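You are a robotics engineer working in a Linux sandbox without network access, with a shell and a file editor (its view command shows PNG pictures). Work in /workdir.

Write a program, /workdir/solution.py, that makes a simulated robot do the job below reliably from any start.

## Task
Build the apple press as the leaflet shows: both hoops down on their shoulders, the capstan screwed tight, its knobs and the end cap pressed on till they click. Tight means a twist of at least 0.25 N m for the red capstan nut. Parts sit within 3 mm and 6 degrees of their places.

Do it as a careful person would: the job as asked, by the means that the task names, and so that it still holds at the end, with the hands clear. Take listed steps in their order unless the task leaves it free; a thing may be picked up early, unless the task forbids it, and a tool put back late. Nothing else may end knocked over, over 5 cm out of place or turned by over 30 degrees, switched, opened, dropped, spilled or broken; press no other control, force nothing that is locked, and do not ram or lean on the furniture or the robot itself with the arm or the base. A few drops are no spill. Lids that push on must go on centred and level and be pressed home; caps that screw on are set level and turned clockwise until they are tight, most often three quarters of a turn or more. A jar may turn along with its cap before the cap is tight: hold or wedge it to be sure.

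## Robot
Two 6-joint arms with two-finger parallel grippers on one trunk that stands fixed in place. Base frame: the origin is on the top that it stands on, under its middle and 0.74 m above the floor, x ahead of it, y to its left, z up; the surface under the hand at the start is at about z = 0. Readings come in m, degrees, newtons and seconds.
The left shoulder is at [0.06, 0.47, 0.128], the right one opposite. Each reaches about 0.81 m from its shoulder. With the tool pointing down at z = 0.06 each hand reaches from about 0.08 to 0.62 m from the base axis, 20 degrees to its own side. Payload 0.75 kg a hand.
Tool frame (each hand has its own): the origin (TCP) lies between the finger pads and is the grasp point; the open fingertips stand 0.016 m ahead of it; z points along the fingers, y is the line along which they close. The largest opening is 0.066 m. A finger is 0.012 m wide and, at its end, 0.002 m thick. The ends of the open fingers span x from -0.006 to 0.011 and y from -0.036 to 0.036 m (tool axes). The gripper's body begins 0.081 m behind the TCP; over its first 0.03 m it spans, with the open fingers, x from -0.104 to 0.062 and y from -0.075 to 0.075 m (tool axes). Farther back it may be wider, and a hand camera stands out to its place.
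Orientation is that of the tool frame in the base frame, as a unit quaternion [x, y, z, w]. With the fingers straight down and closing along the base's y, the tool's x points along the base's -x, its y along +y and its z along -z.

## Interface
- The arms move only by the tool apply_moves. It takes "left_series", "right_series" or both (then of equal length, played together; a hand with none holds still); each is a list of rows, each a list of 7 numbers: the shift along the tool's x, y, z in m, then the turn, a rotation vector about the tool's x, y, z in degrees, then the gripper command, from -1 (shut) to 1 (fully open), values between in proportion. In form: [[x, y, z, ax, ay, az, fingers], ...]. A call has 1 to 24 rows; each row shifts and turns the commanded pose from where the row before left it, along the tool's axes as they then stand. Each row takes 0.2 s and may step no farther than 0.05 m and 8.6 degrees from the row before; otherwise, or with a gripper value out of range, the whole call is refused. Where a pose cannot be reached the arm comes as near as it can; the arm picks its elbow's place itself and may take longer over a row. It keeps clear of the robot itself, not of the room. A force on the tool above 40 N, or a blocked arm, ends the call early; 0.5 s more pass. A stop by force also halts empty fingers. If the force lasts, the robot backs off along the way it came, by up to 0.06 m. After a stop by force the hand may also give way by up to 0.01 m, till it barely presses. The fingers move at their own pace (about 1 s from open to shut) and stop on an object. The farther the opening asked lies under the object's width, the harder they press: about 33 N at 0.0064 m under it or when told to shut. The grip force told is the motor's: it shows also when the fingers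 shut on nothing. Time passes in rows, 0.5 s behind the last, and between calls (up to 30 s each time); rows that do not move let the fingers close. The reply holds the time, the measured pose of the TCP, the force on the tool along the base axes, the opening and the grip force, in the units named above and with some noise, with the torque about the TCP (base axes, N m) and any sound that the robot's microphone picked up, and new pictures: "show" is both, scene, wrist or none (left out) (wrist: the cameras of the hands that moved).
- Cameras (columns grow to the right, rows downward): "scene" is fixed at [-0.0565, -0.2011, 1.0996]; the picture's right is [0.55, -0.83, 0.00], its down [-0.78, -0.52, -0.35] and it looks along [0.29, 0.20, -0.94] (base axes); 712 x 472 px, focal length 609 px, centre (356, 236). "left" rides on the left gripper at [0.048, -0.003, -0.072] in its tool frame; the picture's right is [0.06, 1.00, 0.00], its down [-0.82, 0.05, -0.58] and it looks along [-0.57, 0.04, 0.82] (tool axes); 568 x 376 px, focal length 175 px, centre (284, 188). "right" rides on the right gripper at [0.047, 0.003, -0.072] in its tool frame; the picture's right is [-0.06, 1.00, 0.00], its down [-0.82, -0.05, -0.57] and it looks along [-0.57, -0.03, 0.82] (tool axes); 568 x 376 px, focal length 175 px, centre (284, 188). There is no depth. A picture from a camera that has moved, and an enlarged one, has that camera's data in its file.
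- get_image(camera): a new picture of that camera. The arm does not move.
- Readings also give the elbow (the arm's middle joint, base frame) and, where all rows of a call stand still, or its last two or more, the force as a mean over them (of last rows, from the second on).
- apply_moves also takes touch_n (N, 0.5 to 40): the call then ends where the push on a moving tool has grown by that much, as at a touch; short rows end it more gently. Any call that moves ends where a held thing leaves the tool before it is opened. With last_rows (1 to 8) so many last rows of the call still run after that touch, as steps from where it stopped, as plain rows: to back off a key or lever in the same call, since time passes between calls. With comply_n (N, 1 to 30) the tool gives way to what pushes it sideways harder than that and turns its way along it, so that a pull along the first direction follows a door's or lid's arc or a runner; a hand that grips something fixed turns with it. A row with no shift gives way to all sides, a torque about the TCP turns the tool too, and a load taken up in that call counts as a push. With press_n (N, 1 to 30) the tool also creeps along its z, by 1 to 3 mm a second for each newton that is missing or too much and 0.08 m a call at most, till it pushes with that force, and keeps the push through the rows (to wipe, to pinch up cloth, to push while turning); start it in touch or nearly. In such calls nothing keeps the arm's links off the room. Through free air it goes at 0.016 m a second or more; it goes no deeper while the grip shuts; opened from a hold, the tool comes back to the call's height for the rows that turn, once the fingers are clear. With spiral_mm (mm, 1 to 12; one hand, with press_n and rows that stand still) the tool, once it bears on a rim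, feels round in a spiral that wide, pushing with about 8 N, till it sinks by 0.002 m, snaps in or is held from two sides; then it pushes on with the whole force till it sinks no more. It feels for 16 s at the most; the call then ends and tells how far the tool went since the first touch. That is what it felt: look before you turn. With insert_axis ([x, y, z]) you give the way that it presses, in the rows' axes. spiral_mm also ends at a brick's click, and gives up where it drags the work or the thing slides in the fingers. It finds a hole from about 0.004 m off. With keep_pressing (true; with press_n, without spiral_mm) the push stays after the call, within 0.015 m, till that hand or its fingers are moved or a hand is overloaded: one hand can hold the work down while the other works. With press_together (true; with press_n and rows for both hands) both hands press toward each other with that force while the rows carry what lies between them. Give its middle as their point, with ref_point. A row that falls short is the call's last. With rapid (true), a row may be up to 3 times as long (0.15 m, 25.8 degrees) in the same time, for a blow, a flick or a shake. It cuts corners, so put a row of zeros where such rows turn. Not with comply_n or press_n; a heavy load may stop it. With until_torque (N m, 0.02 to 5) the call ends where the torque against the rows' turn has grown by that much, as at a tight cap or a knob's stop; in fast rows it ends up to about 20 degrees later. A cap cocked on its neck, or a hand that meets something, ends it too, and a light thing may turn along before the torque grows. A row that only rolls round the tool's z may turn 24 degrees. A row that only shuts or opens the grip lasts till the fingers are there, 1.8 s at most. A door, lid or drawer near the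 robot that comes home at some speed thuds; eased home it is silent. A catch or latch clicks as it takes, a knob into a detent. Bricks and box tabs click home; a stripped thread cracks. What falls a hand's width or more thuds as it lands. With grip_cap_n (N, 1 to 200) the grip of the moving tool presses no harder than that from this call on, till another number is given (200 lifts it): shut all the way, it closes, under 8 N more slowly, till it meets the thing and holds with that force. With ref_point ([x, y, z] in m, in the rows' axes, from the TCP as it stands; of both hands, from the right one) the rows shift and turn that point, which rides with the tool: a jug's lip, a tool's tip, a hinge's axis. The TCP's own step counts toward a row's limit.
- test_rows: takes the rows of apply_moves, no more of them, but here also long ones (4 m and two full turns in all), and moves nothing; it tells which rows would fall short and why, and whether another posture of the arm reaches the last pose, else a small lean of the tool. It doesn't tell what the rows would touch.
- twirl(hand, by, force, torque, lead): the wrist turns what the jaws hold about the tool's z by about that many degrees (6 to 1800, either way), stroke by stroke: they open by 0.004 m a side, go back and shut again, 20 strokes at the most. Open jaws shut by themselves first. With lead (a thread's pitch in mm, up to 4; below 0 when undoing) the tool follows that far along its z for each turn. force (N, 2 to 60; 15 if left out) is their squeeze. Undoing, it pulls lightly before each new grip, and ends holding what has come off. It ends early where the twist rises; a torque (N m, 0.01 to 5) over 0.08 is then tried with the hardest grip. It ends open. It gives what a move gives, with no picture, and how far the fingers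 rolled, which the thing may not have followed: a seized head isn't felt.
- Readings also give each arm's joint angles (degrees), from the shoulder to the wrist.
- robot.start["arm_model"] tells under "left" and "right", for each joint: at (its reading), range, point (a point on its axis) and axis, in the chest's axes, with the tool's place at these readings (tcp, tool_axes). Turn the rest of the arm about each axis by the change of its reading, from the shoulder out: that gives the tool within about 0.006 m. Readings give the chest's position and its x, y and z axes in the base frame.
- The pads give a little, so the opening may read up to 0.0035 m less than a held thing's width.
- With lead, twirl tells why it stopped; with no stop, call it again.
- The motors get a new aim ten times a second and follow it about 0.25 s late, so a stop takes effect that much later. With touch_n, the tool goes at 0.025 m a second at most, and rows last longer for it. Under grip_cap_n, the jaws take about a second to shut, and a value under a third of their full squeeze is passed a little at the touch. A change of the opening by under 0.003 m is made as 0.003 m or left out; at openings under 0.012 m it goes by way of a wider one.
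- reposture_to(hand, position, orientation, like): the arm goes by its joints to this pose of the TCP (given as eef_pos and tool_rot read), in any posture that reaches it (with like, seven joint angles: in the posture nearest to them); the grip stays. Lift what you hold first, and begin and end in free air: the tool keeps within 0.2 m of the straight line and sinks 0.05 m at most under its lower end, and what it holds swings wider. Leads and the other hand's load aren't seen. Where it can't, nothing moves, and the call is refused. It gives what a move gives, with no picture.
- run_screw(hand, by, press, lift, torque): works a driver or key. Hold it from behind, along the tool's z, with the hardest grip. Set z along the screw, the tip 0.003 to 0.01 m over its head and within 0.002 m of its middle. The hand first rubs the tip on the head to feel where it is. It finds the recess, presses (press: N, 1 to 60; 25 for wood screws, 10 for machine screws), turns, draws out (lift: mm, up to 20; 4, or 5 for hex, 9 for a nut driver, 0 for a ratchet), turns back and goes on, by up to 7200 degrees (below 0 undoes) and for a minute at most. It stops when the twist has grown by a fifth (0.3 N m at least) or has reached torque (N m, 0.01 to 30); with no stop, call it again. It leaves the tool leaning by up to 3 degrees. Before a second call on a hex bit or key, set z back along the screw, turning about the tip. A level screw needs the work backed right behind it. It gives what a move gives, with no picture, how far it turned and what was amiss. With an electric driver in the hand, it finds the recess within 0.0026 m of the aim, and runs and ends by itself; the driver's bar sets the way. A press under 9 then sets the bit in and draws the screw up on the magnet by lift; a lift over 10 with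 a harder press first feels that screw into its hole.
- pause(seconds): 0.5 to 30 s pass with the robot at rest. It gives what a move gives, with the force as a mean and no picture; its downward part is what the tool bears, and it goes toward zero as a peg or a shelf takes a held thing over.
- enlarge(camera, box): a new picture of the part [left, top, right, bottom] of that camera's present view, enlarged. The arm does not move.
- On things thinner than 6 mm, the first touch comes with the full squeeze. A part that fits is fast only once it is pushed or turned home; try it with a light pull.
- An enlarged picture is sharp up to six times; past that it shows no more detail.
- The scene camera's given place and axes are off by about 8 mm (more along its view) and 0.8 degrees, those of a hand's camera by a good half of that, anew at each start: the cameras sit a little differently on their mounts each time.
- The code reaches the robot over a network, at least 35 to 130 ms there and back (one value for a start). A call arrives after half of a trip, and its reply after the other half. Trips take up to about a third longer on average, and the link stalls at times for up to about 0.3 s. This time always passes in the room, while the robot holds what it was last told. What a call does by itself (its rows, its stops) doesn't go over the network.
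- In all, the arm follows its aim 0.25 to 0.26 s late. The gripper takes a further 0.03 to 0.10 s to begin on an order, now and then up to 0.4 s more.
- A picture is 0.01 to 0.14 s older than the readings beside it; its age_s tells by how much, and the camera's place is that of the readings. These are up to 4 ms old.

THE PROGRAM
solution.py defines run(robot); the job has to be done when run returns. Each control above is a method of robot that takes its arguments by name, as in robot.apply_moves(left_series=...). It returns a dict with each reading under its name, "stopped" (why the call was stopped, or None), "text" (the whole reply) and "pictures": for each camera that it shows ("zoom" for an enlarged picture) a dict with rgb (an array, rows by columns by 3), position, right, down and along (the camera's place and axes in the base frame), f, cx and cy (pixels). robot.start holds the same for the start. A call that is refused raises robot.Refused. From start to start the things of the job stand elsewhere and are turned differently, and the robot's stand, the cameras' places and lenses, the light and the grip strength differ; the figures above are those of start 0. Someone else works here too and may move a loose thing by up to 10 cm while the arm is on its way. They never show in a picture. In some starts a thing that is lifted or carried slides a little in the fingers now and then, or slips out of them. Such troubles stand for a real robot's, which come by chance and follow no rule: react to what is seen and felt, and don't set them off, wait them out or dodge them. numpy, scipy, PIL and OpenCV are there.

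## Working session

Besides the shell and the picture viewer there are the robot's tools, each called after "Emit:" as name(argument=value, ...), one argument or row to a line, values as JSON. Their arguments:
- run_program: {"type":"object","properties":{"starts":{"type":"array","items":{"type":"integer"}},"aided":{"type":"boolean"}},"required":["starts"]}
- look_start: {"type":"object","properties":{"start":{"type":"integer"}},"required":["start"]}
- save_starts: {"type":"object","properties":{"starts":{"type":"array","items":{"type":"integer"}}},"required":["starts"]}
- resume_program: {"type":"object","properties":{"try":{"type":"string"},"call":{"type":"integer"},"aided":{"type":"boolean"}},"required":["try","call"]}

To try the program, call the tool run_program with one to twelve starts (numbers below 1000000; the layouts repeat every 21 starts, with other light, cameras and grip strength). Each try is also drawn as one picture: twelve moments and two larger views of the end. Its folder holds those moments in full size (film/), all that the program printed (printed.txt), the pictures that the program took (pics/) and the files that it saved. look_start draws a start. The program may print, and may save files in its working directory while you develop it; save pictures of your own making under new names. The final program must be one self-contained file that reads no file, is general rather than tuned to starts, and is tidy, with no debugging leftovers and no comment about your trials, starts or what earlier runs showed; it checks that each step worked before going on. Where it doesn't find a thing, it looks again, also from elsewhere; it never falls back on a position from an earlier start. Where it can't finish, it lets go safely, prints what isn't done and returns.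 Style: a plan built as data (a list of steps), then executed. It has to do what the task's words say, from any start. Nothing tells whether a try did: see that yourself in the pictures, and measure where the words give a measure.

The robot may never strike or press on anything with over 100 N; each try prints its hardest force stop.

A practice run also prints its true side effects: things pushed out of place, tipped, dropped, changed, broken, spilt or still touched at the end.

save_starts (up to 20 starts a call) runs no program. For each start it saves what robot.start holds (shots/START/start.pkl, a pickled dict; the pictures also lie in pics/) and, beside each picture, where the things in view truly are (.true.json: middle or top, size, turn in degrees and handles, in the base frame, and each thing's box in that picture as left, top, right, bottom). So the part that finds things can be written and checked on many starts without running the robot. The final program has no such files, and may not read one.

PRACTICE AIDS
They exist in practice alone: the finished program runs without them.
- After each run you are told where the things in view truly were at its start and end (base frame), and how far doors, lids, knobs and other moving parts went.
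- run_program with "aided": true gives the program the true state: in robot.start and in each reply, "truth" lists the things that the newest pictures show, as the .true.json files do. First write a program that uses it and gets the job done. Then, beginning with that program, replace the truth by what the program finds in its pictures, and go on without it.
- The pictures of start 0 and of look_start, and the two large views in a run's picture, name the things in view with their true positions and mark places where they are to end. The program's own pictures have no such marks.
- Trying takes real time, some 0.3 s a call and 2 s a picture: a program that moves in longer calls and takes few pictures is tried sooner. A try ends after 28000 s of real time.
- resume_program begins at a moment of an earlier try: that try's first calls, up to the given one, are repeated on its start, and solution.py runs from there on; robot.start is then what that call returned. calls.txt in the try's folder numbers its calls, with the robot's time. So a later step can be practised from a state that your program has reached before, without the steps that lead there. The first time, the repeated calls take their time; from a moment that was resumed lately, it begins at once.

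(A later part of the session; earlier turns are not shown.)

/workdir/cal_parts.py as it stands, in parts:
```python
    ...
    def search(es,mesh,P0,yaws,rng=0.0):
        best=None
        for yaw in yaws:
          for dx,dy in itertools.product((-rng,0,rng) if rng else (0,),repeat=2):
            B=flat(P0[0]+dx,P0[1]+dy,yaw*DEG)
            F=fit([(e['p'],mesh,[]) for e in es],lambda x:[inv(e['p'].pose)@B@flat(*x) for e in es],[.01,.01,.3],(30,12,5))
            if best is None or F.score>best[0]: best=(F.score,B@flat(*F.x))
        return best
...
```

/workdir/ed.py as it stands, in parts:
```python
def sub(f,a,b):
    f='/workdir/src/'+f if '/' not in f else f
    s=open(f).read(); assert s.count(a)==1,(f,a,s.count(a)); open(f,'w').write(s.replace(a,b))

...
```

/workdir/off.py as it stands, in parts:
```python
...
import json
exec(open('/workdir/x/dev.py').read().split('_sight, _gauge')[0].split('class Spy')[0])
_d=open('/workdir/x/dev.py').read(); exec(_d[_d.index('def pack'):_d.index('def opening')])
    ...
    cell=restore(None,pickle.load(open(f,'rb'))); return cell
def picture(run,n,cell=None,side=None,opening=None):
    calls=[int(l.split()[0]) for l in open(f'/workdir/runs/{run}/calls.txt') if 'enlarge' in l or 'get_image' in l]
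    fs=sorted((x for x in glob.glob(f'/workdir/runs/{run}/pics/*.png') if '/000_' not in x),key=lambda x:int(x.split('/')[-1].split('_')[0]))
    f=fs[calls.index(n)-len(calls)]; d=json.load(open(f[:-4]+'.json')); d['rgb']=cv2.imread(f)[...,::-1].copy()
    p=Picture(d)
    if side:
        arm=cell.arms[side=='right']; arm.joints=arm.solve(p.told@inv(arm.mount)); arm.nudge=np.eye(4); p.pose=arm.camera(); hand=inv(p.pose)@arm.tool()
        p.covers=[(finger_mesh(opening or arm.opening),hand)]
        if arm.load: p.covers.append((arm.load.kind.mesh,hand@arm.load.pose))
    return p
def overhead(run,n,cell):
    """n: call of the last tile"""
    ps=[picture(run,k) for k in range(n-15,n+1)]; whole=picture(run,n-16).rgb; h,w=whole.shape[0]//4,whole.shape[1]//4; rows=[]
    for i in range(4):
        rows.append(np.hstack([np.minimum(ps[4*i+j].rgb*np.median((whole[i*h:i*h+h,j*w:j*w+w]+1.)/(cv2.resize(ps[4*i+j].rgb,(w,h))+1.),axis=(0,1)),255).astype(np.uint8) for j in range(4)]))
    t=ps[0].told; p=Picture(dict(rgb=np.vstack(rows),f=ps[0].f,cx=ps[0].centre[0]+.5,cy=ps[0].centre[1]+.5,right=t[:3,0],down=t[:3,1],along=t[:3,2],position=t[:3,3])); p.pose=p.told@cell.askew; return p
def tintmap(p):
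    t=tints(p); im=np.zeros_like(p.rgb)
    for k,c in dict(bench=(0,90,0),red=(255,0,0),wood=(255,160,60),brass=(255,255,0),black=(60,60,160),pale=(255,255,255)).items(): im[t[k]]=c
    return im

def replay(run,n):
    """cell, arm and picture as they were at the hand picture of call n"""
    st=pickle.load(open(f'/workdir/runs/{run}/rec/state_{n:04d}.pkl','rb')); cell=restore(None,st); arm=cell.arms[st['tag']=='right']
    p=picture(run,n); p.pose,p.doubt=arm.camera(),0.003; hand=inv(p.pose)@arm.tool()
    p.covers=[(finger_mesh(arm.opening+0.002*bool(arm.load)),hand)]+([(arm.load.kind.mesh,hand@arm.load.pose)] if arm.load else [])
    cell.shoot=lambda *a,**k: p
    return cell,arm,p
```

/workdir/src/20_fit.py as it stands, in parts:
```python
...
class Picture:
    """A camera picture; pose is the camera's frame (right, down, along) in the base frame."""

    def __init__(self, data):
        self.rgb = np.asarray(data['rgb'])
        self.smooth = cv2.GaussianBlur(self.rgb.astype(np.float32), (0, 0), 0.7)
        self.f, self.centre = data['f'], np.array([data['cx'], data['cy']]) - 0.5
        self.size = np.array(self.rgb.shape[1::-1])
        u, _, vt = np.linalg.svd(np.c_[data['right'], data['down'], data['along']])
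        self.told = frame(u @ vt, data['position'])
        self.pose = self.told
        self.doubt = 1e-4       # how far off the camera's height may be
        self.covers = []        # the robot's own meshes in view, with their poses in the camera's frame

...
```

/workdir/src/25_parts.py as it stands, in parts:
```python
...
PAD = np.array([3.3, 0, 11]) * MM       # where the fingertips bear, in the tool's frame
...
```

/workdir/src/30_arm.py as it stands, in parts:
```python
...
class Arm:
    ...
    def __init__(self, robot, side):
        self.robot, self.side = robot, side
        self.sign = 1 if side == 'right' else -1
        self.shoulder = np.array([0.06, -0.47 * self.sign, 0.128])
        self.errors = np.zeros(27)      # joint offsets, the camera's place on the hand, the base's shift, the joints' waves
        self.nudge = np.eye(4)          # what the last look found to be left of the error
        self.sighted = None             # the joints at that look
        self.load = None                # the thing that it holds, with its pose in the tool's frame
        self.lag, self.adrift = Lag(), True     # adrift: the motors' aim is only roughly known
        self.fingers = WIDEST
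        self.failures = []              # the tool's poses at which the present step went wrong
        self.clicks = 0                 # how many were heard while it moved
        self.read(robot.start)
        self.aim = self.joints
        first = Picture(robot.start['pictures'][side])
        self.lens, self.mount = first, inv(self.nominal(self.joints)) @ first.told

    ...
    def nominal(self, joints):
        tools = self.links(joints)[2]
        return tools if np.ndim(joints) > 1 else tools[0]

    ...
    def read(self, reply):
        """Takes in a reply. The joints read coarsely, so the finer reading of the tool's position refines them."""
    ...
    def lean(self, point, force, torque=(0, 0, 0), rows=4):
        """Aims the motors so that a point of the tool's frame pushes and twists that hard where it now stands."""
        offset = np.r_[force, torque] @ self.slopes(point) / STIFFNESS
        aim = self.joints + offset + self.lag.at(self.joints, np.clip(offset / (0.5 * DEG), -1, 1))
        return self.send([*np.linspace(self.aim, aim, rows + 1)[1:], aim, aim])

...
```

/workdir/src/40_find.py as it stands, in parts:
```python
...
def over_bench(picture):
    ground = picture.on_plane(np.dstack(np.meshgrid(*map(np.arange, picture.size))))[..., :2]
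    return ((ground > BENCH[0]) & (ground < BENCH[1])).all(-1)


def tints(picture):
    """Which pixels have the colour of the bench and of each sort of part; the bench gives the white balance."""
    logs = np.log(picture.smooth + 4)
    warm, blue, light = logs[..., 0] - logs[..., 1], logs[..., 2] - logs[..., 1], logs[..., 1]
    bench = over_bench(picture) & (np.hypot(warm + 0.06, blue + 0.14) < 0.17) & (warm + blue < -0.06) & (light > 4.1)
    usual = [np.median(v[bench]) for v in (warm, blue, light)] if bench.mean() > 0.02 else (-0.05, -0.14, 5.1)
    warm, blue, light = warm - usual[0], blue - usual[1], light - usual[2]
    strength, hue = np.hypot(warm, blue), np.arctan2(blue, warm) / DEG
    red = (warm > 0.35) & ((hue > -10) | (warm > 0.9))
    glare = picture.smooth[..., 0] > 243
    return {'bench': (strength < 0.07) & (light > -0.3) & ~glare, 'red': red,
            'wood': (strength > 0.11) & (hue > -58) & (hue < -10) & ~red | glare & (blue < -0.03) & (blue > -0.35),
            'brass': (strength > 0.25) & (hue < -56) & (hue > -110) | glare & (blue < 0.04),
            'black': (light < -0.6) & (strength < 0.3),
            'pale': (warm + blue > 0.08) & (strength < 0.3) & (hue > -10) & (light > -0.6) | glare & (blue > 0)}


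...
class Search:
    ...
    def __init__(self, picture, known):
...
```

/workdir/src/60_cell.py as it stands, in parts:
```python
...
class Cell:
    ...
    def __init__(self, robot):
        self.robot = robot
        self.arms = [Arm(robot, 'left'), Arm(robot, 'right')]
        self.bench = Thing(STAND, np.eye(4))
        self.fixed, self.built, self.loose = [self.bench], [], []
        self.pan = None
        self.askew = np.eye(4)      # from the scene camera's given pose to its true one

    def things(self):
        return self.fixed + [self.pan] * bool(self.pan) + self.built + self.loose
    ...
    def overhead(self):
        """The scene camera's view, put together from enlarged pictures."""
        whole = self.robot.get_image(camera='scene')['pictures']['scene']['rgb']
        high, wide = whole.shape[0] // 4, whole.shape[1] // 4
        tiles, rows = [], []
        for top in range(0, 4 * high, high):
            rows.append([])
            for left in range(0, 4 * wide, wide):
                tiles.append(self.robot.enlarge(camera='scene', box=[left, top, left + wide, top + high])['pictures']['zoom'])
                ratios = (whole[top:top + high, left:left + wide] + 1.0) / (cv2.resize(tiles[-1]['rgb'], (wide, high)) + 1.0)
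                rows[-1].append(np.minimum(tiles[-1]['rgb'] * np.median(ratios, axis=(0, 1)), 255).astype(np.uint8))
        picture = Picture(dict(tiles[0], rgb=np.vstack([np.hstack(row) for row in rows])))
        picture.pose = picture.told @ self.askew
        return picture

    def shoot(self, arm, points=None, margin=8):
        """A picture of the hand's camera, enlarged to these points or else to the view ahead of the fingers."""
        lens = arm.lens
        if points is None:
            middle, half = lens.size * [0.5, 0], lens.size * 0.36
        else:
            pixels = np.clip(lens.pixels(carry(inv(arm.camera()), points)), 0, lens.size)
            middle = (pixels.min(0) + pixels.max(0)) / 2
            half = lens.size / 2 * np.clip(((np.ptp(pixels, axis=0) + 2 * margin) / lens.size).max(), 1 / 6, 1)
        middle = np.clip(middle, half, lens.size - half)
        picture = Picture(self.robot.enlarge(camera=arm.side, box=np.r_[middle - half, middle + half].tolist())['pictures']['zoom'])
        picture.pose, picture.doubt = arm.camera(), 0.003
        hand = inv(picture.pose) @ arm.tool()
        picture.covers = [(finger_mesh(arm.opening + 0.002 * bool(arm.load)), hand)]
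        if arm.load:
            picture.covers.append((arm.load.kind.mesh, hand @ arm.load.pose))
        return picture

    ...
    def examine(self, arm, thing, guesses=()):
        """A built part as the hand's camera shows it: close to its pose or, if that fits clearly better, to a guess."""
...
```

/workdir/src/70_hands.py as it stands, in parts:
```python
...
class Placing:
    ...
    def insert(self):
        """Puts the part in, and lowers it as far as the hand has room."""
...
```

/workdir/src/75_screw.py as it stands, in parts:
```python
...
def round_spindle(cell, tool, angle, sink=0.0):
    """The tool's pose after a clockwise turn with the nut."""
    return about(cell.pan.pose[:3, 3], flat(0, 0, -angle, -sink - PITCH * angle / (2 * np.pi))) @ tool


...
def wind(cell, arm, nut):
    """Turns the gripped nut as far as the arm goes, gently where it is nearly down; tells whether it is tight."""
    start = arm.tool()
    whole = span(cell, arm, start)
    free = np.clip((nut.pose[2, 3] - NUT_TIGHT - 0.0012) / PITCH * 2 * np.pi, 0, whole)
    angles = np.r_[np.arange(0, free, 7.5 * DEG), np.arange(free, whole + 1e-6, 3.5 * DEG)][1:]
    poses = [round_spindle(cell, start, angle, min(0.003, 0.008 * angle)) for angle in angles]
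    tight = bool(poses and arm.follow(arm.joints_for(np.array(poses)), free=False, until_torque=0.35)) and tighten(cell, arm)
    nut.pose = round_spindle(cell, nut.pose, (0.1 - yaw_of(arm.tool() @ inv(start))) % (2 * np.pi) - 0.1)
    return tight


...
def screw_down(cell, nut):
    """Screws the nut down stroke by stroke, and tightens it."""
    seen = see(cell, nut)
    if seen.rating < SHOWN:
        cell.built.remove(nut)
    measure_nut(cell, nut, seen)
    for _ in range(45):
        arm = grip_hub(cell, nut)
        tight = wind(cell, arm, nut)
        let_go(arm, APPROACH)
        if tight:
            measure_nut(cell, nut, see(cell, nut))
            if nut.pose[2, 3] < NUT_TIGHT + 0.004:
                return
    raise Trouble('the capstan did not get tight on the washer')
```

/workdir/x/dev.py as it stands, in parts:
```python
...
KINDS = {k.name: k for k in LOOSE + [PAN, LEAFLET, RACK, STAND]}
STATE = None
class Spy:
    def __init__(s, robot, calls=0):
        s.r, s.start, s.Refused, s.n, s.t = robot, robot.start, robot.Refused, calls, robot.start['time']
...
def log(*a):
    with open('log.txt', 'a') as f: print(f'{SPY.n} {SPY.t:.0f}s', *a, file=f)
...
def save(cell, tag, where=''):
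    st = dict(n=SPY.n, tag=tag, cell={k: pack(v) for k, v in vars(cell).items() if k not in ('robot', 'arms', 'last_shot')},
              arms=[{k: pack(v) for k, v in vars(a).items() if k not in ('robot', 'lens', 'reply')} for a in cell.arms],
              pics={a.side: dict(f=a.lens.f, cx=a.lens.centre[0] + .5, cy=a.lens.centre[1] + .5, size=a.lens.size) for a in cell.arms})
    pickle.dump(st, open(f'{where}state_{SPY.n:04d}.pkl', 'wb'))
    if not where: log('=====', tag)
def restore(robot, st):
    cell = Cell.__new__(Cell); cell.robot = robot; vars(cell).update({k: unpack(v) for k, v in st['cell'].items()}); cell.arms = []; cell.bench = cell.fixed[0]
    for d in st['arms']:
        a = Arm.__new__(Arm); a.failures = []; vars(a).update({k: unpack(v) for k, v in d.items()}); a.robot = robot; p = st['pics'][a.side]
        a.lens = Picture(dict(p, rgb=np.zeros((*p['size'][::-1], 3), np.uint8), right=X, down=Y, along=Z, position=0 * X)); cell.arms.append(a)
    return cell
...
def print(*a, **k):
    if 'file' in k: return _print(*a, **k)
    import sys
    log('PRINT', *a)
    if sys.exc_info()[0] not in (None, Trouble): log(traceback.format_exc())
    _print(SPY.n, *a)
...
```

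```bash
cd /workdir; cat > st_light.py <<'E'
from cal import *
rows=[]
for d in sorted(glob.glob('shots/*'),key=lambda d:int(d.split('/')[1])):
    st=pickle.load(open(d+'/start.pkl','rb')); r=[int(d.split('/')[1])]
    for cam in ('scene','left','right'):
        p=Picture(st['pictures'][cam]); logs=np.log(p.smooth+1); warm,blue,light=logs[...,0]-logs[...,1],logs[...,2]-logs[...,1],logs[...,1]
        ob=over_bench(p); ob&=light>np.percentile(light[ob],60)-0.5
        c=np.c_[warm[ob],blue[ob]]; H,xe,ye=np.histogram2d(c[:,0],c[:,1],bins=80,range=[[-.6,.4],[-.7,.3]]); H=cv2.GaussianBlur(H,(0,0),1.5); i,j=np.unravel_index(H.argmax(),H.shape)
        m=ob&(np.hypot(warm-xe[i]-.006,blue-ye[j]-.006)<.06)
        r+=[np.median(warm[m]),np.median(blue[m]),np.exp(np.median(light[m])),m.mean(),(p.rgb.max(2)>250)[over_bench(p)].mean()]
    rows.append(r)
rows=np.array(rows); np.save('data/light.npy',rows)
np.set_printoptions(precision=2,suppress=True,linewidth=200)
print(np.percentile(rows[:,1:],[0,3,10,50,90,97,100],axis=0))
for k in (3,8,13):
    o=np.argsort(rows[:,k]); print([(int(rows[i,0]),int(rows[i,k])) for i in list(o[:7])+list(o[-5:])])
E
python3 st_light.py
```

```text
[[ -0.14  -0.17 131.63   0.14   0.    -0.16  -0.2  116.2    0.24   0.    -0.17  -0.29  35.33   0.23   0.  ]
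 [ -0.12  -0.17 139.56   0.18   0.    -0.15  -0.18 137.65   0.25   0.    -0.14  -0.19 132.58   0.23   0.  ]
 [ -0.1   -0.16 144.5    0.23   0.    -0.11  -0.16 148.88   0.26   0.    -0.11  -0.16 142.67   0.25   0.  ]
 [ -0.05  -0.11 165.7    0.31   0.01  -0.05  -0.11 167.14   0.3    0.01  -0.05  -0.11 162.06   0.3    0.  ]
 [ -0.02  -0.06 190.85   0.42   0.05  -0.02  -0.06 183.64   0.33   0.05  -0.02  -0.05 185.29   0.35   0.03]
 [  0.01  -0.05 202.87   0.45   0.06  -0.01  -0.02 190.6    0.36   0.07   0.    -0.04 211.24   0.37   0.07]
 [  0.03  -0.03 213.74   0.45   0.08   0.01  -0.01 206.51   0.38   0.09   0.05  -0.04 218.59   0.38   0.11]]
[(1004, 131), (1042, 131), (1022, 138), (17, 140), (1018, 143), (11, 143), (10, 143), (19, 196), (1009, 202), (1005, 203), (1035, 206), (1006, 213)]
[(1052, 116), (1017, 130), (1010, 135), (1045, 141), (1001, 145), (9, 145), (1003, 147), (1016, 187), (1041, 187), (1008, 192), (1014, 197), (1007, 206)]
[(28, 35), (1002, 129), (1052, 130), (17, 135), (1045, 135), (1010, 136), (1011, 137), (19, 201), (1019, 208), (1039, 212), (1050, 217), (1000, 218)]
```

```bash
cd /workdir; python3 - <<'E'
import cv2,glob,numpy as np,json
fs=sorted(glob.glob('runs/036_start28/pics/*.png'),key=lambda x:int(x.split('/')[-1].split('_')[0]))
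out=[]
for f in fs[:330:3]:
    d=json.load(open(f[:-4]+'.json')); p=d['position']
    if p[2]<1: out.append((f.split('/')[-1][:-4],round(p[1],2),int(np.percentile(cv2.imread(f)[...,1],70))))
print(out)
cv2.imwrite('/tmp/m.png',np.hstack([cv2.imread(f'shots/28/pics/000_{c}.png') for c in ('left','right')]))
print(open('shots/28/pics/000_right.json').read()[:600])
E
```

```text
[('029_zoom', 0.55, 177), ('040_zoom', 0.22, 187), ('051_zoom', 0.06, 198), ('062_zoom', 0.28, 216), ('076_zoom', -0.3, 35), ('087_zoom', -0.09, 36), ('098_zoom', -0.2, 38), ('124_zoom', 0.0, 35), ('138_zoom', -0.11, 38), ('162_zoom', -0.15, 37), ('194_zoom', 0.26, 214), ('204_zoom', 0.26, 213), ('214_zoom', 0.42, 215), ('226_zoom', -0.24, 42), ('241_zoom', -0.26, 36), ('253_zoom', 0.04, 201), ('287_zoom', 0.11, 208), ('297_zoom', 0.43, 206), ('307_zoom', 0.42, 199), ('321_zoom', 0.15, 188), ('333_zoom', -0.44, 40), ('347_zoom', -0.43, 39), ('375_zoom', -0.15, 39), ('387_zoom', 0.13, 201), ('396_zoom', 0.24, 222), ('406_zoom', 0.27, 210), ('422_zoom', -0.27, 43), ('431_zoom', -0.25, 40), ('445_zoom', -0.43, 40), ('467_zoom', 0.25, 213), ('476_zoom', 0.26, 198), ('486_zoom', 0.42, 217), ('497_zoom', -0.24, 41), ('511_zoom', -0.26, 39), ('522_zoom', 0.05, 202), ('564_zoom', 0.11, 224), ('574_zoom', 0.43, 199), ('583_zoom', 0.42, 208), ('596_zoom', 0.15, 186), ('608_zoom', -0.44, 41), ('621_zoom', -0.43, 38), ('653_zoom', 0.13, 192), ('662_zoom', 0.24, 213), ('671_zoom', 0.27, 212), ('687_zoom', -0.27, 39), ('696_zoom', -0.25, 38), ('710_zoom', -0.43, 41), ('740_zoom', 0.25, 222), ('749_zoom', 0.26, 208), ('758_zoom', 0.43, 206), ('770_zoom', -0.24, 38), ('783_zoom', -0.26, 35), ('795_zoom', 0.05, 205)]
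{"position": [0.2482, -0.1912, 0.3394], "right": [0.0563, 0.9982, -0.0167], "down": [0.8236, -0.037, 0.566], "along": [0.5644, -0.0456, -0.8242], "f": 175.2, "cx": 284.0, "cy": 188.0, "age_s": 0.023}
```

View /tmp/m.png

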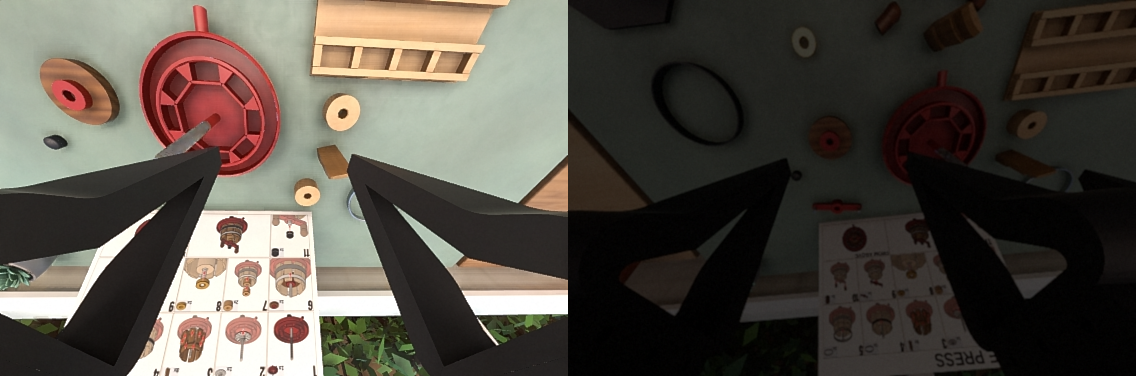

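```bash
cd /workdir; grep -n "PRINT\|=====" runs/036_start36/log.txt | sed -n '14,40p'; n=$(grep -n "PRINT capstan" runs/036_start36/log.txt | head -1 | cut -d: -f1); sed -n "$((n-22)),$((n+12))p" runs/036_start36/log.txt | cut -c1-250
```

```text
773:468 822s ===== lower block done
816:490 866s ===== upper block done
865:516 919s ===== washer done
1110:661 1247s PRINT capstan: a place is out of reach
1111:661 1247s ===== clearing
1218:736 1331s PRINT capstan: a place is out of reach
1219:736 1331s ===== clearing
1321:808 1409s PRINT capstan: a place is out of reach
1322:808 1409s ===== clearing
1431:884 1490s ===== capstan done
1494:919 1564s ===== first knob done
1563:957 1636s ===== second knob done
1678:1020 1759s ===== end cap done
1679:1020 1759s PRINT BUILT
1680:1020 1759s ===== clearing
650 1234s     miss [ 0.02 -0.01 -1.97] q [ 0.03  0.17  0.1  -0.08 -0.08 -3.35] at [  54.   30.   59.    1.   91. -143.]
651 1235s   apply l n=3  p=[352.4  62.8 162.2] F=[-2.1   2.7   4.76] T=[-0.21  0.03  0.3 ] o=30.2 
651 1235s     miss [ 0.01 -0.02 -1.92] q [ 0.07  0.05  0.28 -0.18 -0.28 -0.54] at [  54.   30.   59.    1.   91. -143.]
652 1236s   apply l n=3  p=[352.4  62.8 162.2] F=[ 0.87 -1.85  8.84] T=[-0.2   0.23  0.7 ] o=30.2 
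652 1236s     miss [ 0.08  0.01 -1.94] q [ 0.03  0.02  0.34 -0.09 -0.34 -2.05] at [  54.   30.   59.    1.   91. -143.]
653 1237s   apply l n=3  p=[352.5  62.8 162.2] F=[-1.92 -0.07  4.33] T=[ 0.07 -0.09  1.27] o=30.2 
653 1237s     miss [ 0.01  0.1  -1.94] q [ 0.02  0.03  0.32 -0.08 -0.29 -3.15] at [  54.   30.   59.    1.   91. -144.]
654 1239s   apply l n=3  p=[352.4  62.8 162.2] F=[-0.37  0.62  6.27] T=[-0.24  0.09  0.15] o=30.2 
654 1239s     miss [ 0.03 -0.03 -1.96] q [-0.01  0.07  0.26  0.03 -0.25 -0.44] at [  54.   30.   59.    1.   91. -143.]
655 1240s   apply l n=3  p=[352.5  62.8 162.1] F=[ 1.47 -3.98 10.36] T=[ 0.26 -0.12  0.76] o=30.2 
655 1240s     miss [-0.01  0.04 -1.85] q [ 0.02  0.1   0.2  -0.05 -0.17 -1.85] at [  54.   30.   59.    1.   91. -143.]
656 1241s   apply l n=3  p=[352.5  62.9 162.1] F=[-0.57 -1.73  7.34] T=[-0.03  0.16  1.18] o=30.2 
656 1241s     miss [ 0.04 -0.03 -1.86] q [ 0.03  0.07  0.24 -0.08 -0.24 -2.95] at [  54.   30.   59.    1.   91. -144.]
657 1242s   apply l n=3  p=[352.5  62.9 162.1] F=[-1.57 -0.83  7.47] T=[-0.03  0.08  1.45] o=30.2 
657 1242s     miss [ 0.09  0.03 -1.87] q [ 0.02  0.06  0.26 -0.08 -0.25 -3.66] at [  54.   30.   59.    1.   91. -145.]
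658 1243s   apply l n=3  p=[352.5  62.9 162.1] F=[ 2.47 -3.22 10.43] T=[-0.04  0.22  0.33] o=30.2 
658 1243s     miss [-0.02 -0.05 -1.86] q [-0.01  0.1   0.19  0.04 -0.18 -1.05] at [  54.   30.   59.    1.   91. -144.]
659 1244s   apply l n=3  p=[352.5  62.9 162.1] F=[ 1.14 -3.52 10.64] T=[ 0.31 -0.12  0.94] o=30.2 
659 1244s     miss [ 0.05 -0.02 -1.87] q [-0.02  0.18  0.05  0.04 -0.04 -2.35] at [  54.   30.   59.    1.   91. -145.]
660 1246s   apply l n=3  p=[352.5  62.9 162.1] F=[-2.97  0.11  5.38] T=[ 0.09 -0.17  1.3 ] o=30.2 
660 1246s     miss [ 0.12  0.05 -1.87] q [ 0.    0.17  0.07 -0.04 -0.05 -3.46] at [  54.   30.   59.    1.   91. -145.]
661 1247s   apply l n=1  p=[352.2  62.4 162.1] F=[ 1.03 -1.89  1.2 ] T=[0.05 0.01 0.03] o=45.2 left hand out of reach, approached as far as the arm can: row 1 (row 1: the arm can't take that pose from this posture; short by 0.0 m and 3.0 degrees)
661 1247s PRINT capstan: a place is out of reach
661 1247s ===== clearing
662 1248s   repos l n=0  p=[352.5  62.3 162. ] F=[ 1.1 -0.9 -0.1] T=[-0.05 -0.02  0.  ] o=45.2 
663 1250s   apply l n=9  p=[352.1  63.2 207.7] F=[-2.8  3.6 -1.2] T=[ 0.04  0.06 -0.02] o=45.2 
663 1250s     miss [ 0.04 -0.56 -0.53] q [-0.    0.05  0.02  0.09 -0.13 -0.01] at [  54.   31.   49.    1.  100. -145.]
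664 1251s   repos l n=0  p=[352.1  63.2 207.7] F=[ 1.6 -1.9  0.4] T=[0.02 0.06 0.  ] o=45.2 
665 1257s   apply l n=24  p=[359.6 501.3 291.2] F=[ 3.4 -0.1  2.3] T=[-0.04  0.02 -0.04] o=45.2 
666 1260s   apply l n=11  p=[274.1 570.2 286.1] F=[0.4 1.1 1.1] T=[-0.05  0.06 -0.06] o=45.2 
666 1260s     miss [ 1.35  0.23 -0.24] q [-0.05  0.43 -0.3   0.16  0.18 -0.4 ] at [-25. -22. 101.  -0. 101.   0.]
685 1260s review: lost [] new [] moved [5. 1. 3.] missing []
686 1263s   repos l n=0  p=[274.1 570.1 286.1] F=[-0.7 -0.1 -1.5] T=[-0.02 -0.05 -0.03] o=45.2 
687 1267s   apply l n=18  p=[265.6 183.7 353.7] F=[-0.1  0.3 -1.1] T=[ 0.05 -0.02  0.06] o=65.9 
687 1267s     miss [ 0.54 -1.35 -0.4 ] q [ 0.05  0.24 -0.18  0.01 -0.06 -0.19] at [54. -8. 76.  1. 95.  1.]
```

```bash
cd /workdir; python3 - <<'E'
import re,glob
for run in sorted(glob.glob('runs/036_*')):
    L=open(run+'/log.txt',errors='ignore').read().split('\n'); seq=[]; on=False; out=[]
    for i,l in enumerate(L):
        if 'until_torque' in l and re.search(r'torque|twist',l.split('o=')[-1]): on=True; seq=['|q6=%s'%L[i+1].split()[-1].strip('[]')]; continue
        if on and re.search(r'apply . n=3 ',l): seq.append('%.2f'%float(re.search(r'T=\[(.*?)\]',l).group(1).split()[2]))
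        elif on and 'apply' in l: on=False; out.append(' '.join(seq)+(' OUT' if 'out of reach' in l else ''))
    print(run[5:]); [print('   ',o) for o in out]
E
```

```text
036_start16
    |q6=70. 0.47 0.36 0.48 0.53 0.68 0.61 0.66 0.97 0.97 1.10
036_start17
    |q6=29. 0.40 0.55 0.64 0.59 0.55 0.51 0.47 0.44 0.49 0.41 0.35 0.38 0.30 0.37 0.33 0.31 0.24 0.16 0.17 0.12 0.24 0.38 0.46 0.40 0.47 0.72 0.75 0.81 0.93 0.97 1.06
036_start18
    |q6=-108. 0.14 0.42 0.66 0.68 0.74 0.86 0.85 0.98
036_start19
    |q6=-124. 0.38 0.47 0.50 0.57 0.59 0.71 0.73 0.75 0.86 0.92
036_start20
    |q6=58. 0.38 0.47 0.51 0.55 0.55 0.52 0.64 0.67 0.72 0.86 0.85 0.88
036_start23
    |q6=-115. 0.46 0.41 0.51 0.91 0.91 1.02 1.19 1.19 1.34
036_start25
    |q6=34. 0.36 0.52 0.55 0.61 0.49 0.47 0.48 0.45 0.36 0.37 0.35 0.35 0.30 0.31 0.23 0.23 0.23 0.08 0.14 0.15 0.07 0.21 0.47 0.55 0.69 0.70 0.88 0.87 0.99 1.07
036_start27
    |q6=22. 0.44 0.49 0.36 0.60 0.43 0.51 0.46 0.39 0.45 0.41 0.37 0.31 0.35 0.30 0.33 0.22 0.19 0.26 0.20 0.13 0.17 0.12 0.25 0.30 0.40 0.38 0.70 0.76 0.85 0.84 1.01 1.09
036_start28
036_start32
    |q6=75. 0.37 0.57 0.70 0.63 0.83 0.73 0.82 0.93
036_start34
    |q6=39. 0.31 0.75 0.81 0.91 0.99 1.10 1.19
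036_start36
    |q6=-136. 0.45 0.87 1.03 1.14 1.25 0.02 0.62 1.14 1.35 0.09 0.56 1.16 1.40 0.30 0.70 1.27 0.15 0.76 1.18 1.45 0.33 0.94 1.30 OUT
    |q6=73. 0.56 0.59 0.61 0.52 0.48 0.52 0.45 0.39 0.40 0.28 0.35 0.33 0.25 0.25 0.21 0.16 0.19 0.11 0.10 0.08 -0.02 -0.01 0.21 0.54 1.09 1.49 0.33 0.60 1.41 0.12 0.68 1.44 0.02 0.73 1.33 -0.15 0.67 1.13 1.52 OUT
    |q6=71. 0.60 0.60 0.59 0.50 0.52 0.47 0.40 0.40 0.40 0.37 0.35 0.24 0.25 0.21 0.20 0.13 0.14 0.13 0.03 0.08 -0.03 0.38 0.55 0.98 1.46 0.28 0.74 1.35 -0.03 0.77 1.34 -0.01 0.83 1.18 1.55 0.35 0.99 1.42 OUT
    |q6=62. 0.54 0.63 0.60 0.61 0.56 0.49 0.35 0.42 0.39 0.35 0.34 0.30 0.30 0.26 0.27 0.19 0.17 0.06 0.07 0.10 0.01 0.36 0.79 1.15 1.55 0.42 0.81 1.44 0.31 0.79 1.38 0.10 0.76 1.14 1.57 0.47 0.94 1.43
```

```bash
cd /workdir; fs=""; for s in 16 17 18 19 20 23 25 27 32 34 36; do fs="$fs $(ls runs/036_start$s/dbg/*snap.jpg | tail -1)"; echo $s $(grep -c "heard.*snap" runs/036_start$s/log.txt) $(grep -o "heard.*" runs/036_start$s/log.txt | sort | uniq -c | tr '\n' ' ') $(grep "examine capstan" runs/036_start$s/log.txt | tail -1 | sed 's/.*at//'); done; python3 - $fs <<'E'
import sys,cv2,numpy as np
ims=[cv2.resize(cv2.imread(f)[40:430,160:550],(300,300),interpolation=cv2.INTER_AREA) for f in sys.argv[1:]]; ims.append(ims[0]*0)
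cv2.imwrite('/tmp/m.png',np.vstack([np.hstack(ims[k:k+4]) for k in (0,4,8)]))
E
```

```text
16 3 3 heard: snap [ 0.5 0.87 136.94][-0.91 0.82 22.37]
17 3 3 heard: snap [ -0.87 -0.88 137.58][ 0.7 0.88 23.32]
18 3 3 heard: snap [ -0.47 -0.78 136.79][ 0.91 -0.57 9.61]
19 3 3 heard: snap [ -0.86 -0.36 136.33][ 1.78 0.27 26.04]
20 3 3 heard: snap [ -1.54 -0.41 137.68][ 0.21 0.65 24.13]
23 3 3 heard: snap [ 0.21 1.03 136.39][ 0.37 0.86 34.94]
25 3 3 heard: snap [ -0.11 0.46 137.51][-0.42 1.16 22.1 ]
27 3 3 heard: snap [ 1.02 0.53 137.56][ 0.14 1.37 39.04]
32 3 3 heard: snap [ 0.17 0.29 136.6 ][-0.62 0.69 22.85]
34 3 3 heard: snap [ 0.82 -0.09 137.18][-0.36 1.16 22.18]
36 3 3 heard: snap [ 0.4 0.53 136.8 ][-0.65 0.29 9.71]
```

View /tmp/m.png

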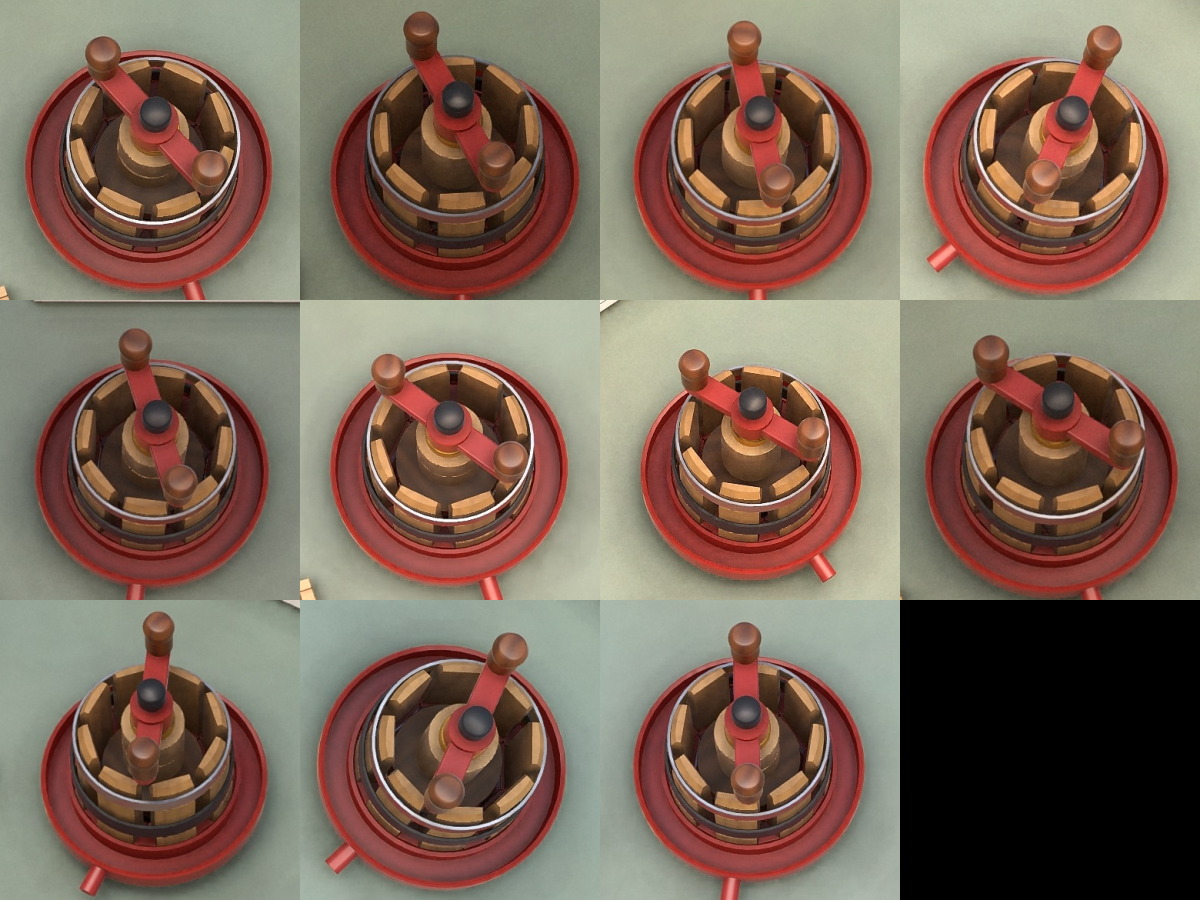

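```bash
cd /workdir; python3 - <<'E'
from ed import *
sub('20_fit.py','''    def __init__(self, data):
        self.rgb = np.asarray(data['rgb'])
        self.smooth = cv2.GaussianBlur(self.rgb.astype(np.float32), (0, 0), 0.7)
''','''    def __init__(self, data, gain=1.0):
        self.smooth = cv2.GaussianBlur(np.minimum(np.float32(data['rgb']) * np.float32(gain), 255), (0, 0), 0.7)
''')
sub('20_fit.py',"np.array(self.rgb.shape[1::-1])","np.array(self.smooth.shape[1::-1])")
sub('40_find.py','''def tints(picture):''','''def gain_for(picture):
    """How much a dark camera's pictures have to be brightened for the bench to look as usual."""
    return max(1.0, 150 / np.percentile(picture.smooth[over_bench(picture), 1] + 1, 70))


def tints(picture):''')
sub('30_arm.py',"self.lens, self.mount = first, inv(self.nominal(self.joints)) @ first.told","self.lens, self.gain, self.mount = first, gain_for(first), inv(self.nominal(self.joints)) @ first.told")
sub('60_cell.py',"""        self.askew = np.eye(4)      # from the scene camera's given pose to its true one
""","""        self.askew = np.eye(4)      # from the scene camera's given pose to its true one
        self.gain = gain_for(Picture(robot.start['pictures']['scene']))
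""")
sub('60_cell.py',"Picture(dict(tiles[0], rgb=np.vstack([np.hstack(row) for row in rows])))","Picture(dict(tiles[0], rgb=np.vstack([np.hstack(row) for row in rows])), self.gain)")
sub('60_cell.py',"""        picture = Picture(self.robot.enlarge(camera=arm.side, box=np.r_[middle - half, middle + half].tolist())['pictures']['zoom'])
""","""        reply = self.robot.enlarge(camera=arm.side, box=np.r_[middle - half, middle + half].tolist())
        picture = Picture(reply['pictures']['zoom'], arm.gain)
""")
sub('75_screw.py',"""    nut.pose = round_spindle(cell, nut.pose, (0.1""","""    if tight:
        arm.lean(PAD, np.zeros(3), rows=2)
    nut.pose = round_spindle(cell, nut.pose, (0.1""")
sub('x/dev.py',"STATE = None\n","STATE = None\nPicture.rgb = property(lambda s: s.smooth.astype(np.uint8))\n")
sub('x/dev.py',"cell.arms = []; cell.bench","cell.arms = []; vars(cell).setdefault('gain', 1); cell.bench")
sub('x/dev.py',"a.failures = []; vars(a)","a.failures = []; a.gain = 1; vars(a)")
sub('./off.py',"def picture(run,n,cell=None,side=None,opening=None):","def picture(run,n,cell=None,side=None,opening=None,gain=1):")
sub('./off.py',"p=Picture(d)\n","p=Picture(d,gain); p.raw=d['rgb']\n")
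sub('./off.py',"p=picture(run,n); p.pose,p.doubt","p=picture(run,n,gain=gain or arm.gain); p.pose,p.doubt")
sub('./off.py',"def replay(run,n):","def replay(run,n,gain=None):")
sub('./off.py',"picture(run,n-16).rgb","picture(run,n-16).raw")
s=open('off.py').read().replace('ps[4*i+j].rgb','ps[4*i+j].raw'); open('off.py','w').write(s)
E
cat > /tmp/t.py <<'E'
import sys; sys.path.insert(0,'/workdir')
from off import *
G=np.array([[gain_for(Picture(pickle.load(open(d+'/start.pkl','rb'))['pictures'][c])) for c in ('scene','left','right')] for d in glob.glob('shots/*')])
print(np.percentile(G,[0,50,80,90,97,100],axis=0))
g=G.max(); ims=[]
L=open('runs/036_start28/log.txt').read().split('\n')
ns=[int(f[-8:-4]) for f in sorted(glob.glob('runs/036_start28/rec/*'))]; ns=[n for n in ns if pickle.load(open(f'runs/036_start28/rec/state_{n:04d}.pkl','rb'))['tag']=='right']
print(ns[:30])
for n in (136,139):
    cell,arm,p=replay('036_start28',n,g); r=cell.examine(arm,cell.built[-1]); print(n,r.rating)
for n in (139,[k for k in ns if k>164][1]):
    cell,arm,p=replay('036_start28',n,g); ims.append(np.hstack([p.rgb,tintmap(p)]))
cv2.imwrite('/tmp/m.png',np.vstack(ims)[...,::-1])
E
python3 /tmp/t.py
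```

```text
[[1.   1.   1.  ]
 [1.   1.   1.  ]
 [1.   1.   1.  ]
 [1.02 1.   1.05]
 [1.06 1.08 1.11]
 [1.12 1.28 4.21]]
[30, 33, 62, 65, 68, 71, 74, 77, 80, 83, 106, 107, 115, 118, 125, 136, 139, 164, 198, 208, 211, 214, 217, 227, 230, 281, 291, 294, 297, 300]
136 0.8080097350906708
139 0.7626756214889889
```

View /tmp/m.png

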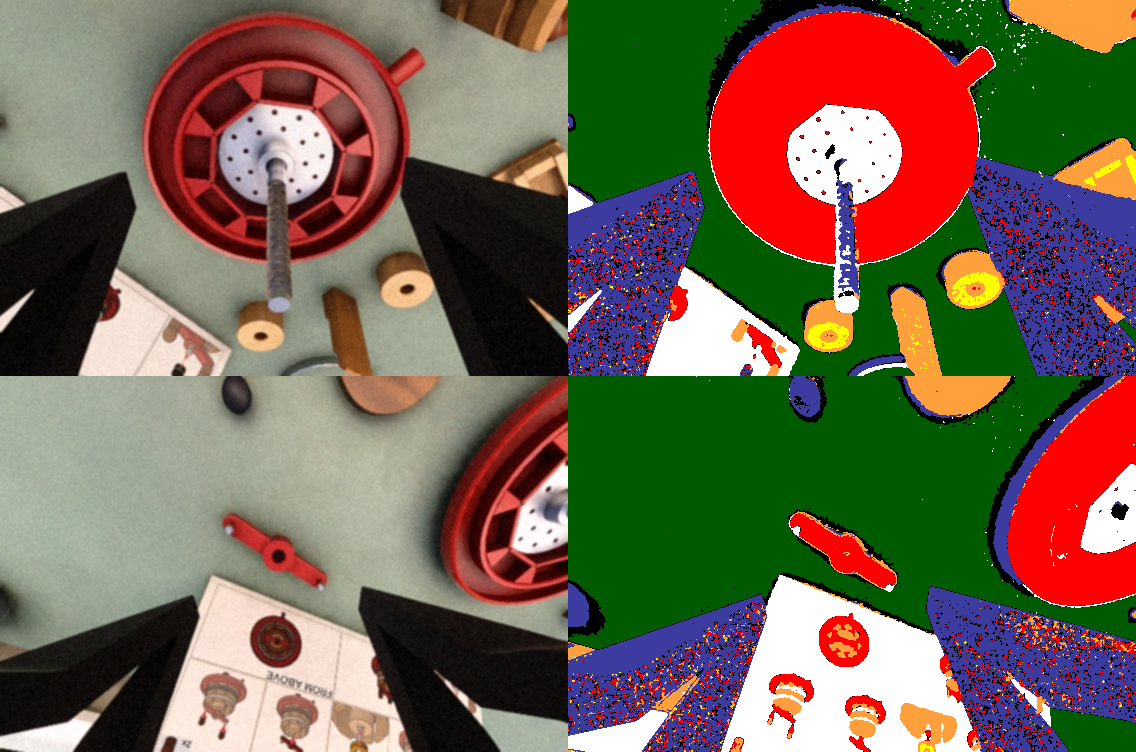

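```bash
cd /workdir; cat > st_near.py <<'E'
import re,glob,sys,collections,numpy as np
F=collections.defaultdict(list); EX=collections.defaultdict(list); SG=collections.defaultdict(list); GA=collections.defaultdict(list); TK=collections.Counter(); FM=[]
for run in sorted(glob.glob(f'runs/{sys.argv[1]}_*')):
    kind=None; tries=0; s=run.split('start')[1]
    for l in open(run+'/log.txt',errors='ignore'):
        m=re.search(r'TAKE \w+ (.*?) \[',l)
        if m: kind=m.group(1); tries=0; TK[kind]+=1
        if ' feel_in ' in l:
            tries+=1
            if 'True' in l: F[kind].append(tries)
        m=re.search(r'examine (.*?) (\d\.\d\d) moved',l)
        if m: EX[m.group(1)].append((float(m.group(2)),s,l.split()[0]))
        m=re.search(r'sight (.*?) (\d\.\d\d) tool',l)
        if m: SG[m.group(1)+('/'+kind if m.group(1)=='pan' and kind else '')].append((float(m.group(2)),s,l.split()[0]))
        m=re.search(r'gauge (.*?) (\d\.\d\d) ',l)
        if m: GA[m.group(1)].append((float(m.group(2)),s,l.split()[0]))
        m=re.search(r'F=\[(.*?)\]',l)
        if m: FM.append((round(np.linalg.norm(np.array(m.group(1).split(),float)),1),s,l.split()[0],kind))
print('takes',dict(TK)); print('feel',{k:dict(collections.Counter(v)) for k,v in F.items()})
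for name,D in (('examine',EX),('sight',SG),('gauge',GA)):
    print(name)
    for k,v in D.items():
        v=sorted(v)
        if v[0][0]<.48: print('   ',k,len(v),'med',v[len(v)//2][0],' '.join(f'{a}@{b}:{c}' for a,b,c in v[:5]))
print('force',sorted(FM)[::-1][:8])
E
python3 st_near.py 036
```

```text
takes {'drain plate': 13, 'stave': 93, 'black hoop': 11, 'silver hoop': 11, 'press plate': 13, 'block': 24, 'washer': 11, 'capstan': 11, 'knob': 24, 'end cap': 11}
feel {'drain plate': {1: 12}, 'stave': {1: 86, 5: 1, 7: 1}, 'press plate': {1: 11}, 'block': {1: 20, 2: 2}, 'washer': {1: 11}, 'capstan': {1: 11}, 'knob': {1: 20, 7: 1, 3: 1}, 'end cap': {1: 9, 4: 1, 3: 1}}
examine
    drain plate 19 med 0.74 0.0@28:1034 0.0@28:136 0.0@28:139 0.0@28:164 0.0@28:338
    stave 91 med 0.59 0.45@34:243 0.45@34:272 0.46@27:274 0.49@19:287 0.49@23:180
    capstan 164 med 0.56 0.47@25:649 0.49@23:522 0.49@25:590 0.49@25:687 0.49@25:710
    knob 46 med 0.63 0.41@27:800 0.47@19:754 0.47@34:767 0.48@19:760 0.48@23:658
sight
    drain plate 12 med 0.64 0.47@28:107 0.48@23:105 0.52@20:105 0.53@25:106 0.56@16:117
    washer 11 med 0.51 0.44@17:504 0.44@27:542 0.45@25:487 0.5@19:555 0.5@34:551
    capstan 64 med 0.54 0.42@19:787 0.42@34:757 0.44@23:685 0.44@23:687 0.44@34:754
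    pan/end cap 49 med 0.55 0.41@23:724 0.45@23:726 0.46@36:985 0.47@36:994 0.48@25:855
gauge
    drain plate 36 med 0.54 0.37@23:110 0.37@25:112 0.4@20:110 0.44@28:115 0.45@32:114
    stave 282 med 0.55 0.37@34:261 0.41@17:145 0.42@17:143 0.42@18:367 0.42@23:273
    black hoop 55 med 0.65 0.41@32:393 0.43@17:389 0.44@16:385 0.44@27:356 0.45@18:403
    silver hoop 55 med 0.49 0.39@27:371 0.4@23:373 0.41@25:388 0.42@25:391 0.42@32:409
    block 68 med 0.6 0.41@18:481 0.42@17:483 0.42@34:531 0.44@18:502 0.46@16:460
    washer 33 med 0.67 0.46@17:509 0.5@27:548 0.51@16:519 0.51@20:505 0.51@25:492
    capstan 33 med 0.58 0.46@23:509 0.46@23:511 0.51@20:546 0.51@36:534 0.52@20:537
    knob 77 med 0.57 0.39@19:745 0.42@34:754 0.43@34:757 0.45@18:755 0.45@19:743
force [(np.float64(30.9), '36', '1018', 'end cap'), (np.float64(29.9), '36', '1017', 'end cap'), (np.float64(27.5), '36', '1016', 'end cap'), (np.float64(26.6), '17', '805', 'end cap'), (np.float64(22.5), '17', '804', 'end cap'), (np.float64(22.2), '34', '816', 'knob'), (np.float64(22.1), '36', '1014', 'end cap'), (np.float64(22.1), '27', '847', 'end cap')]
```

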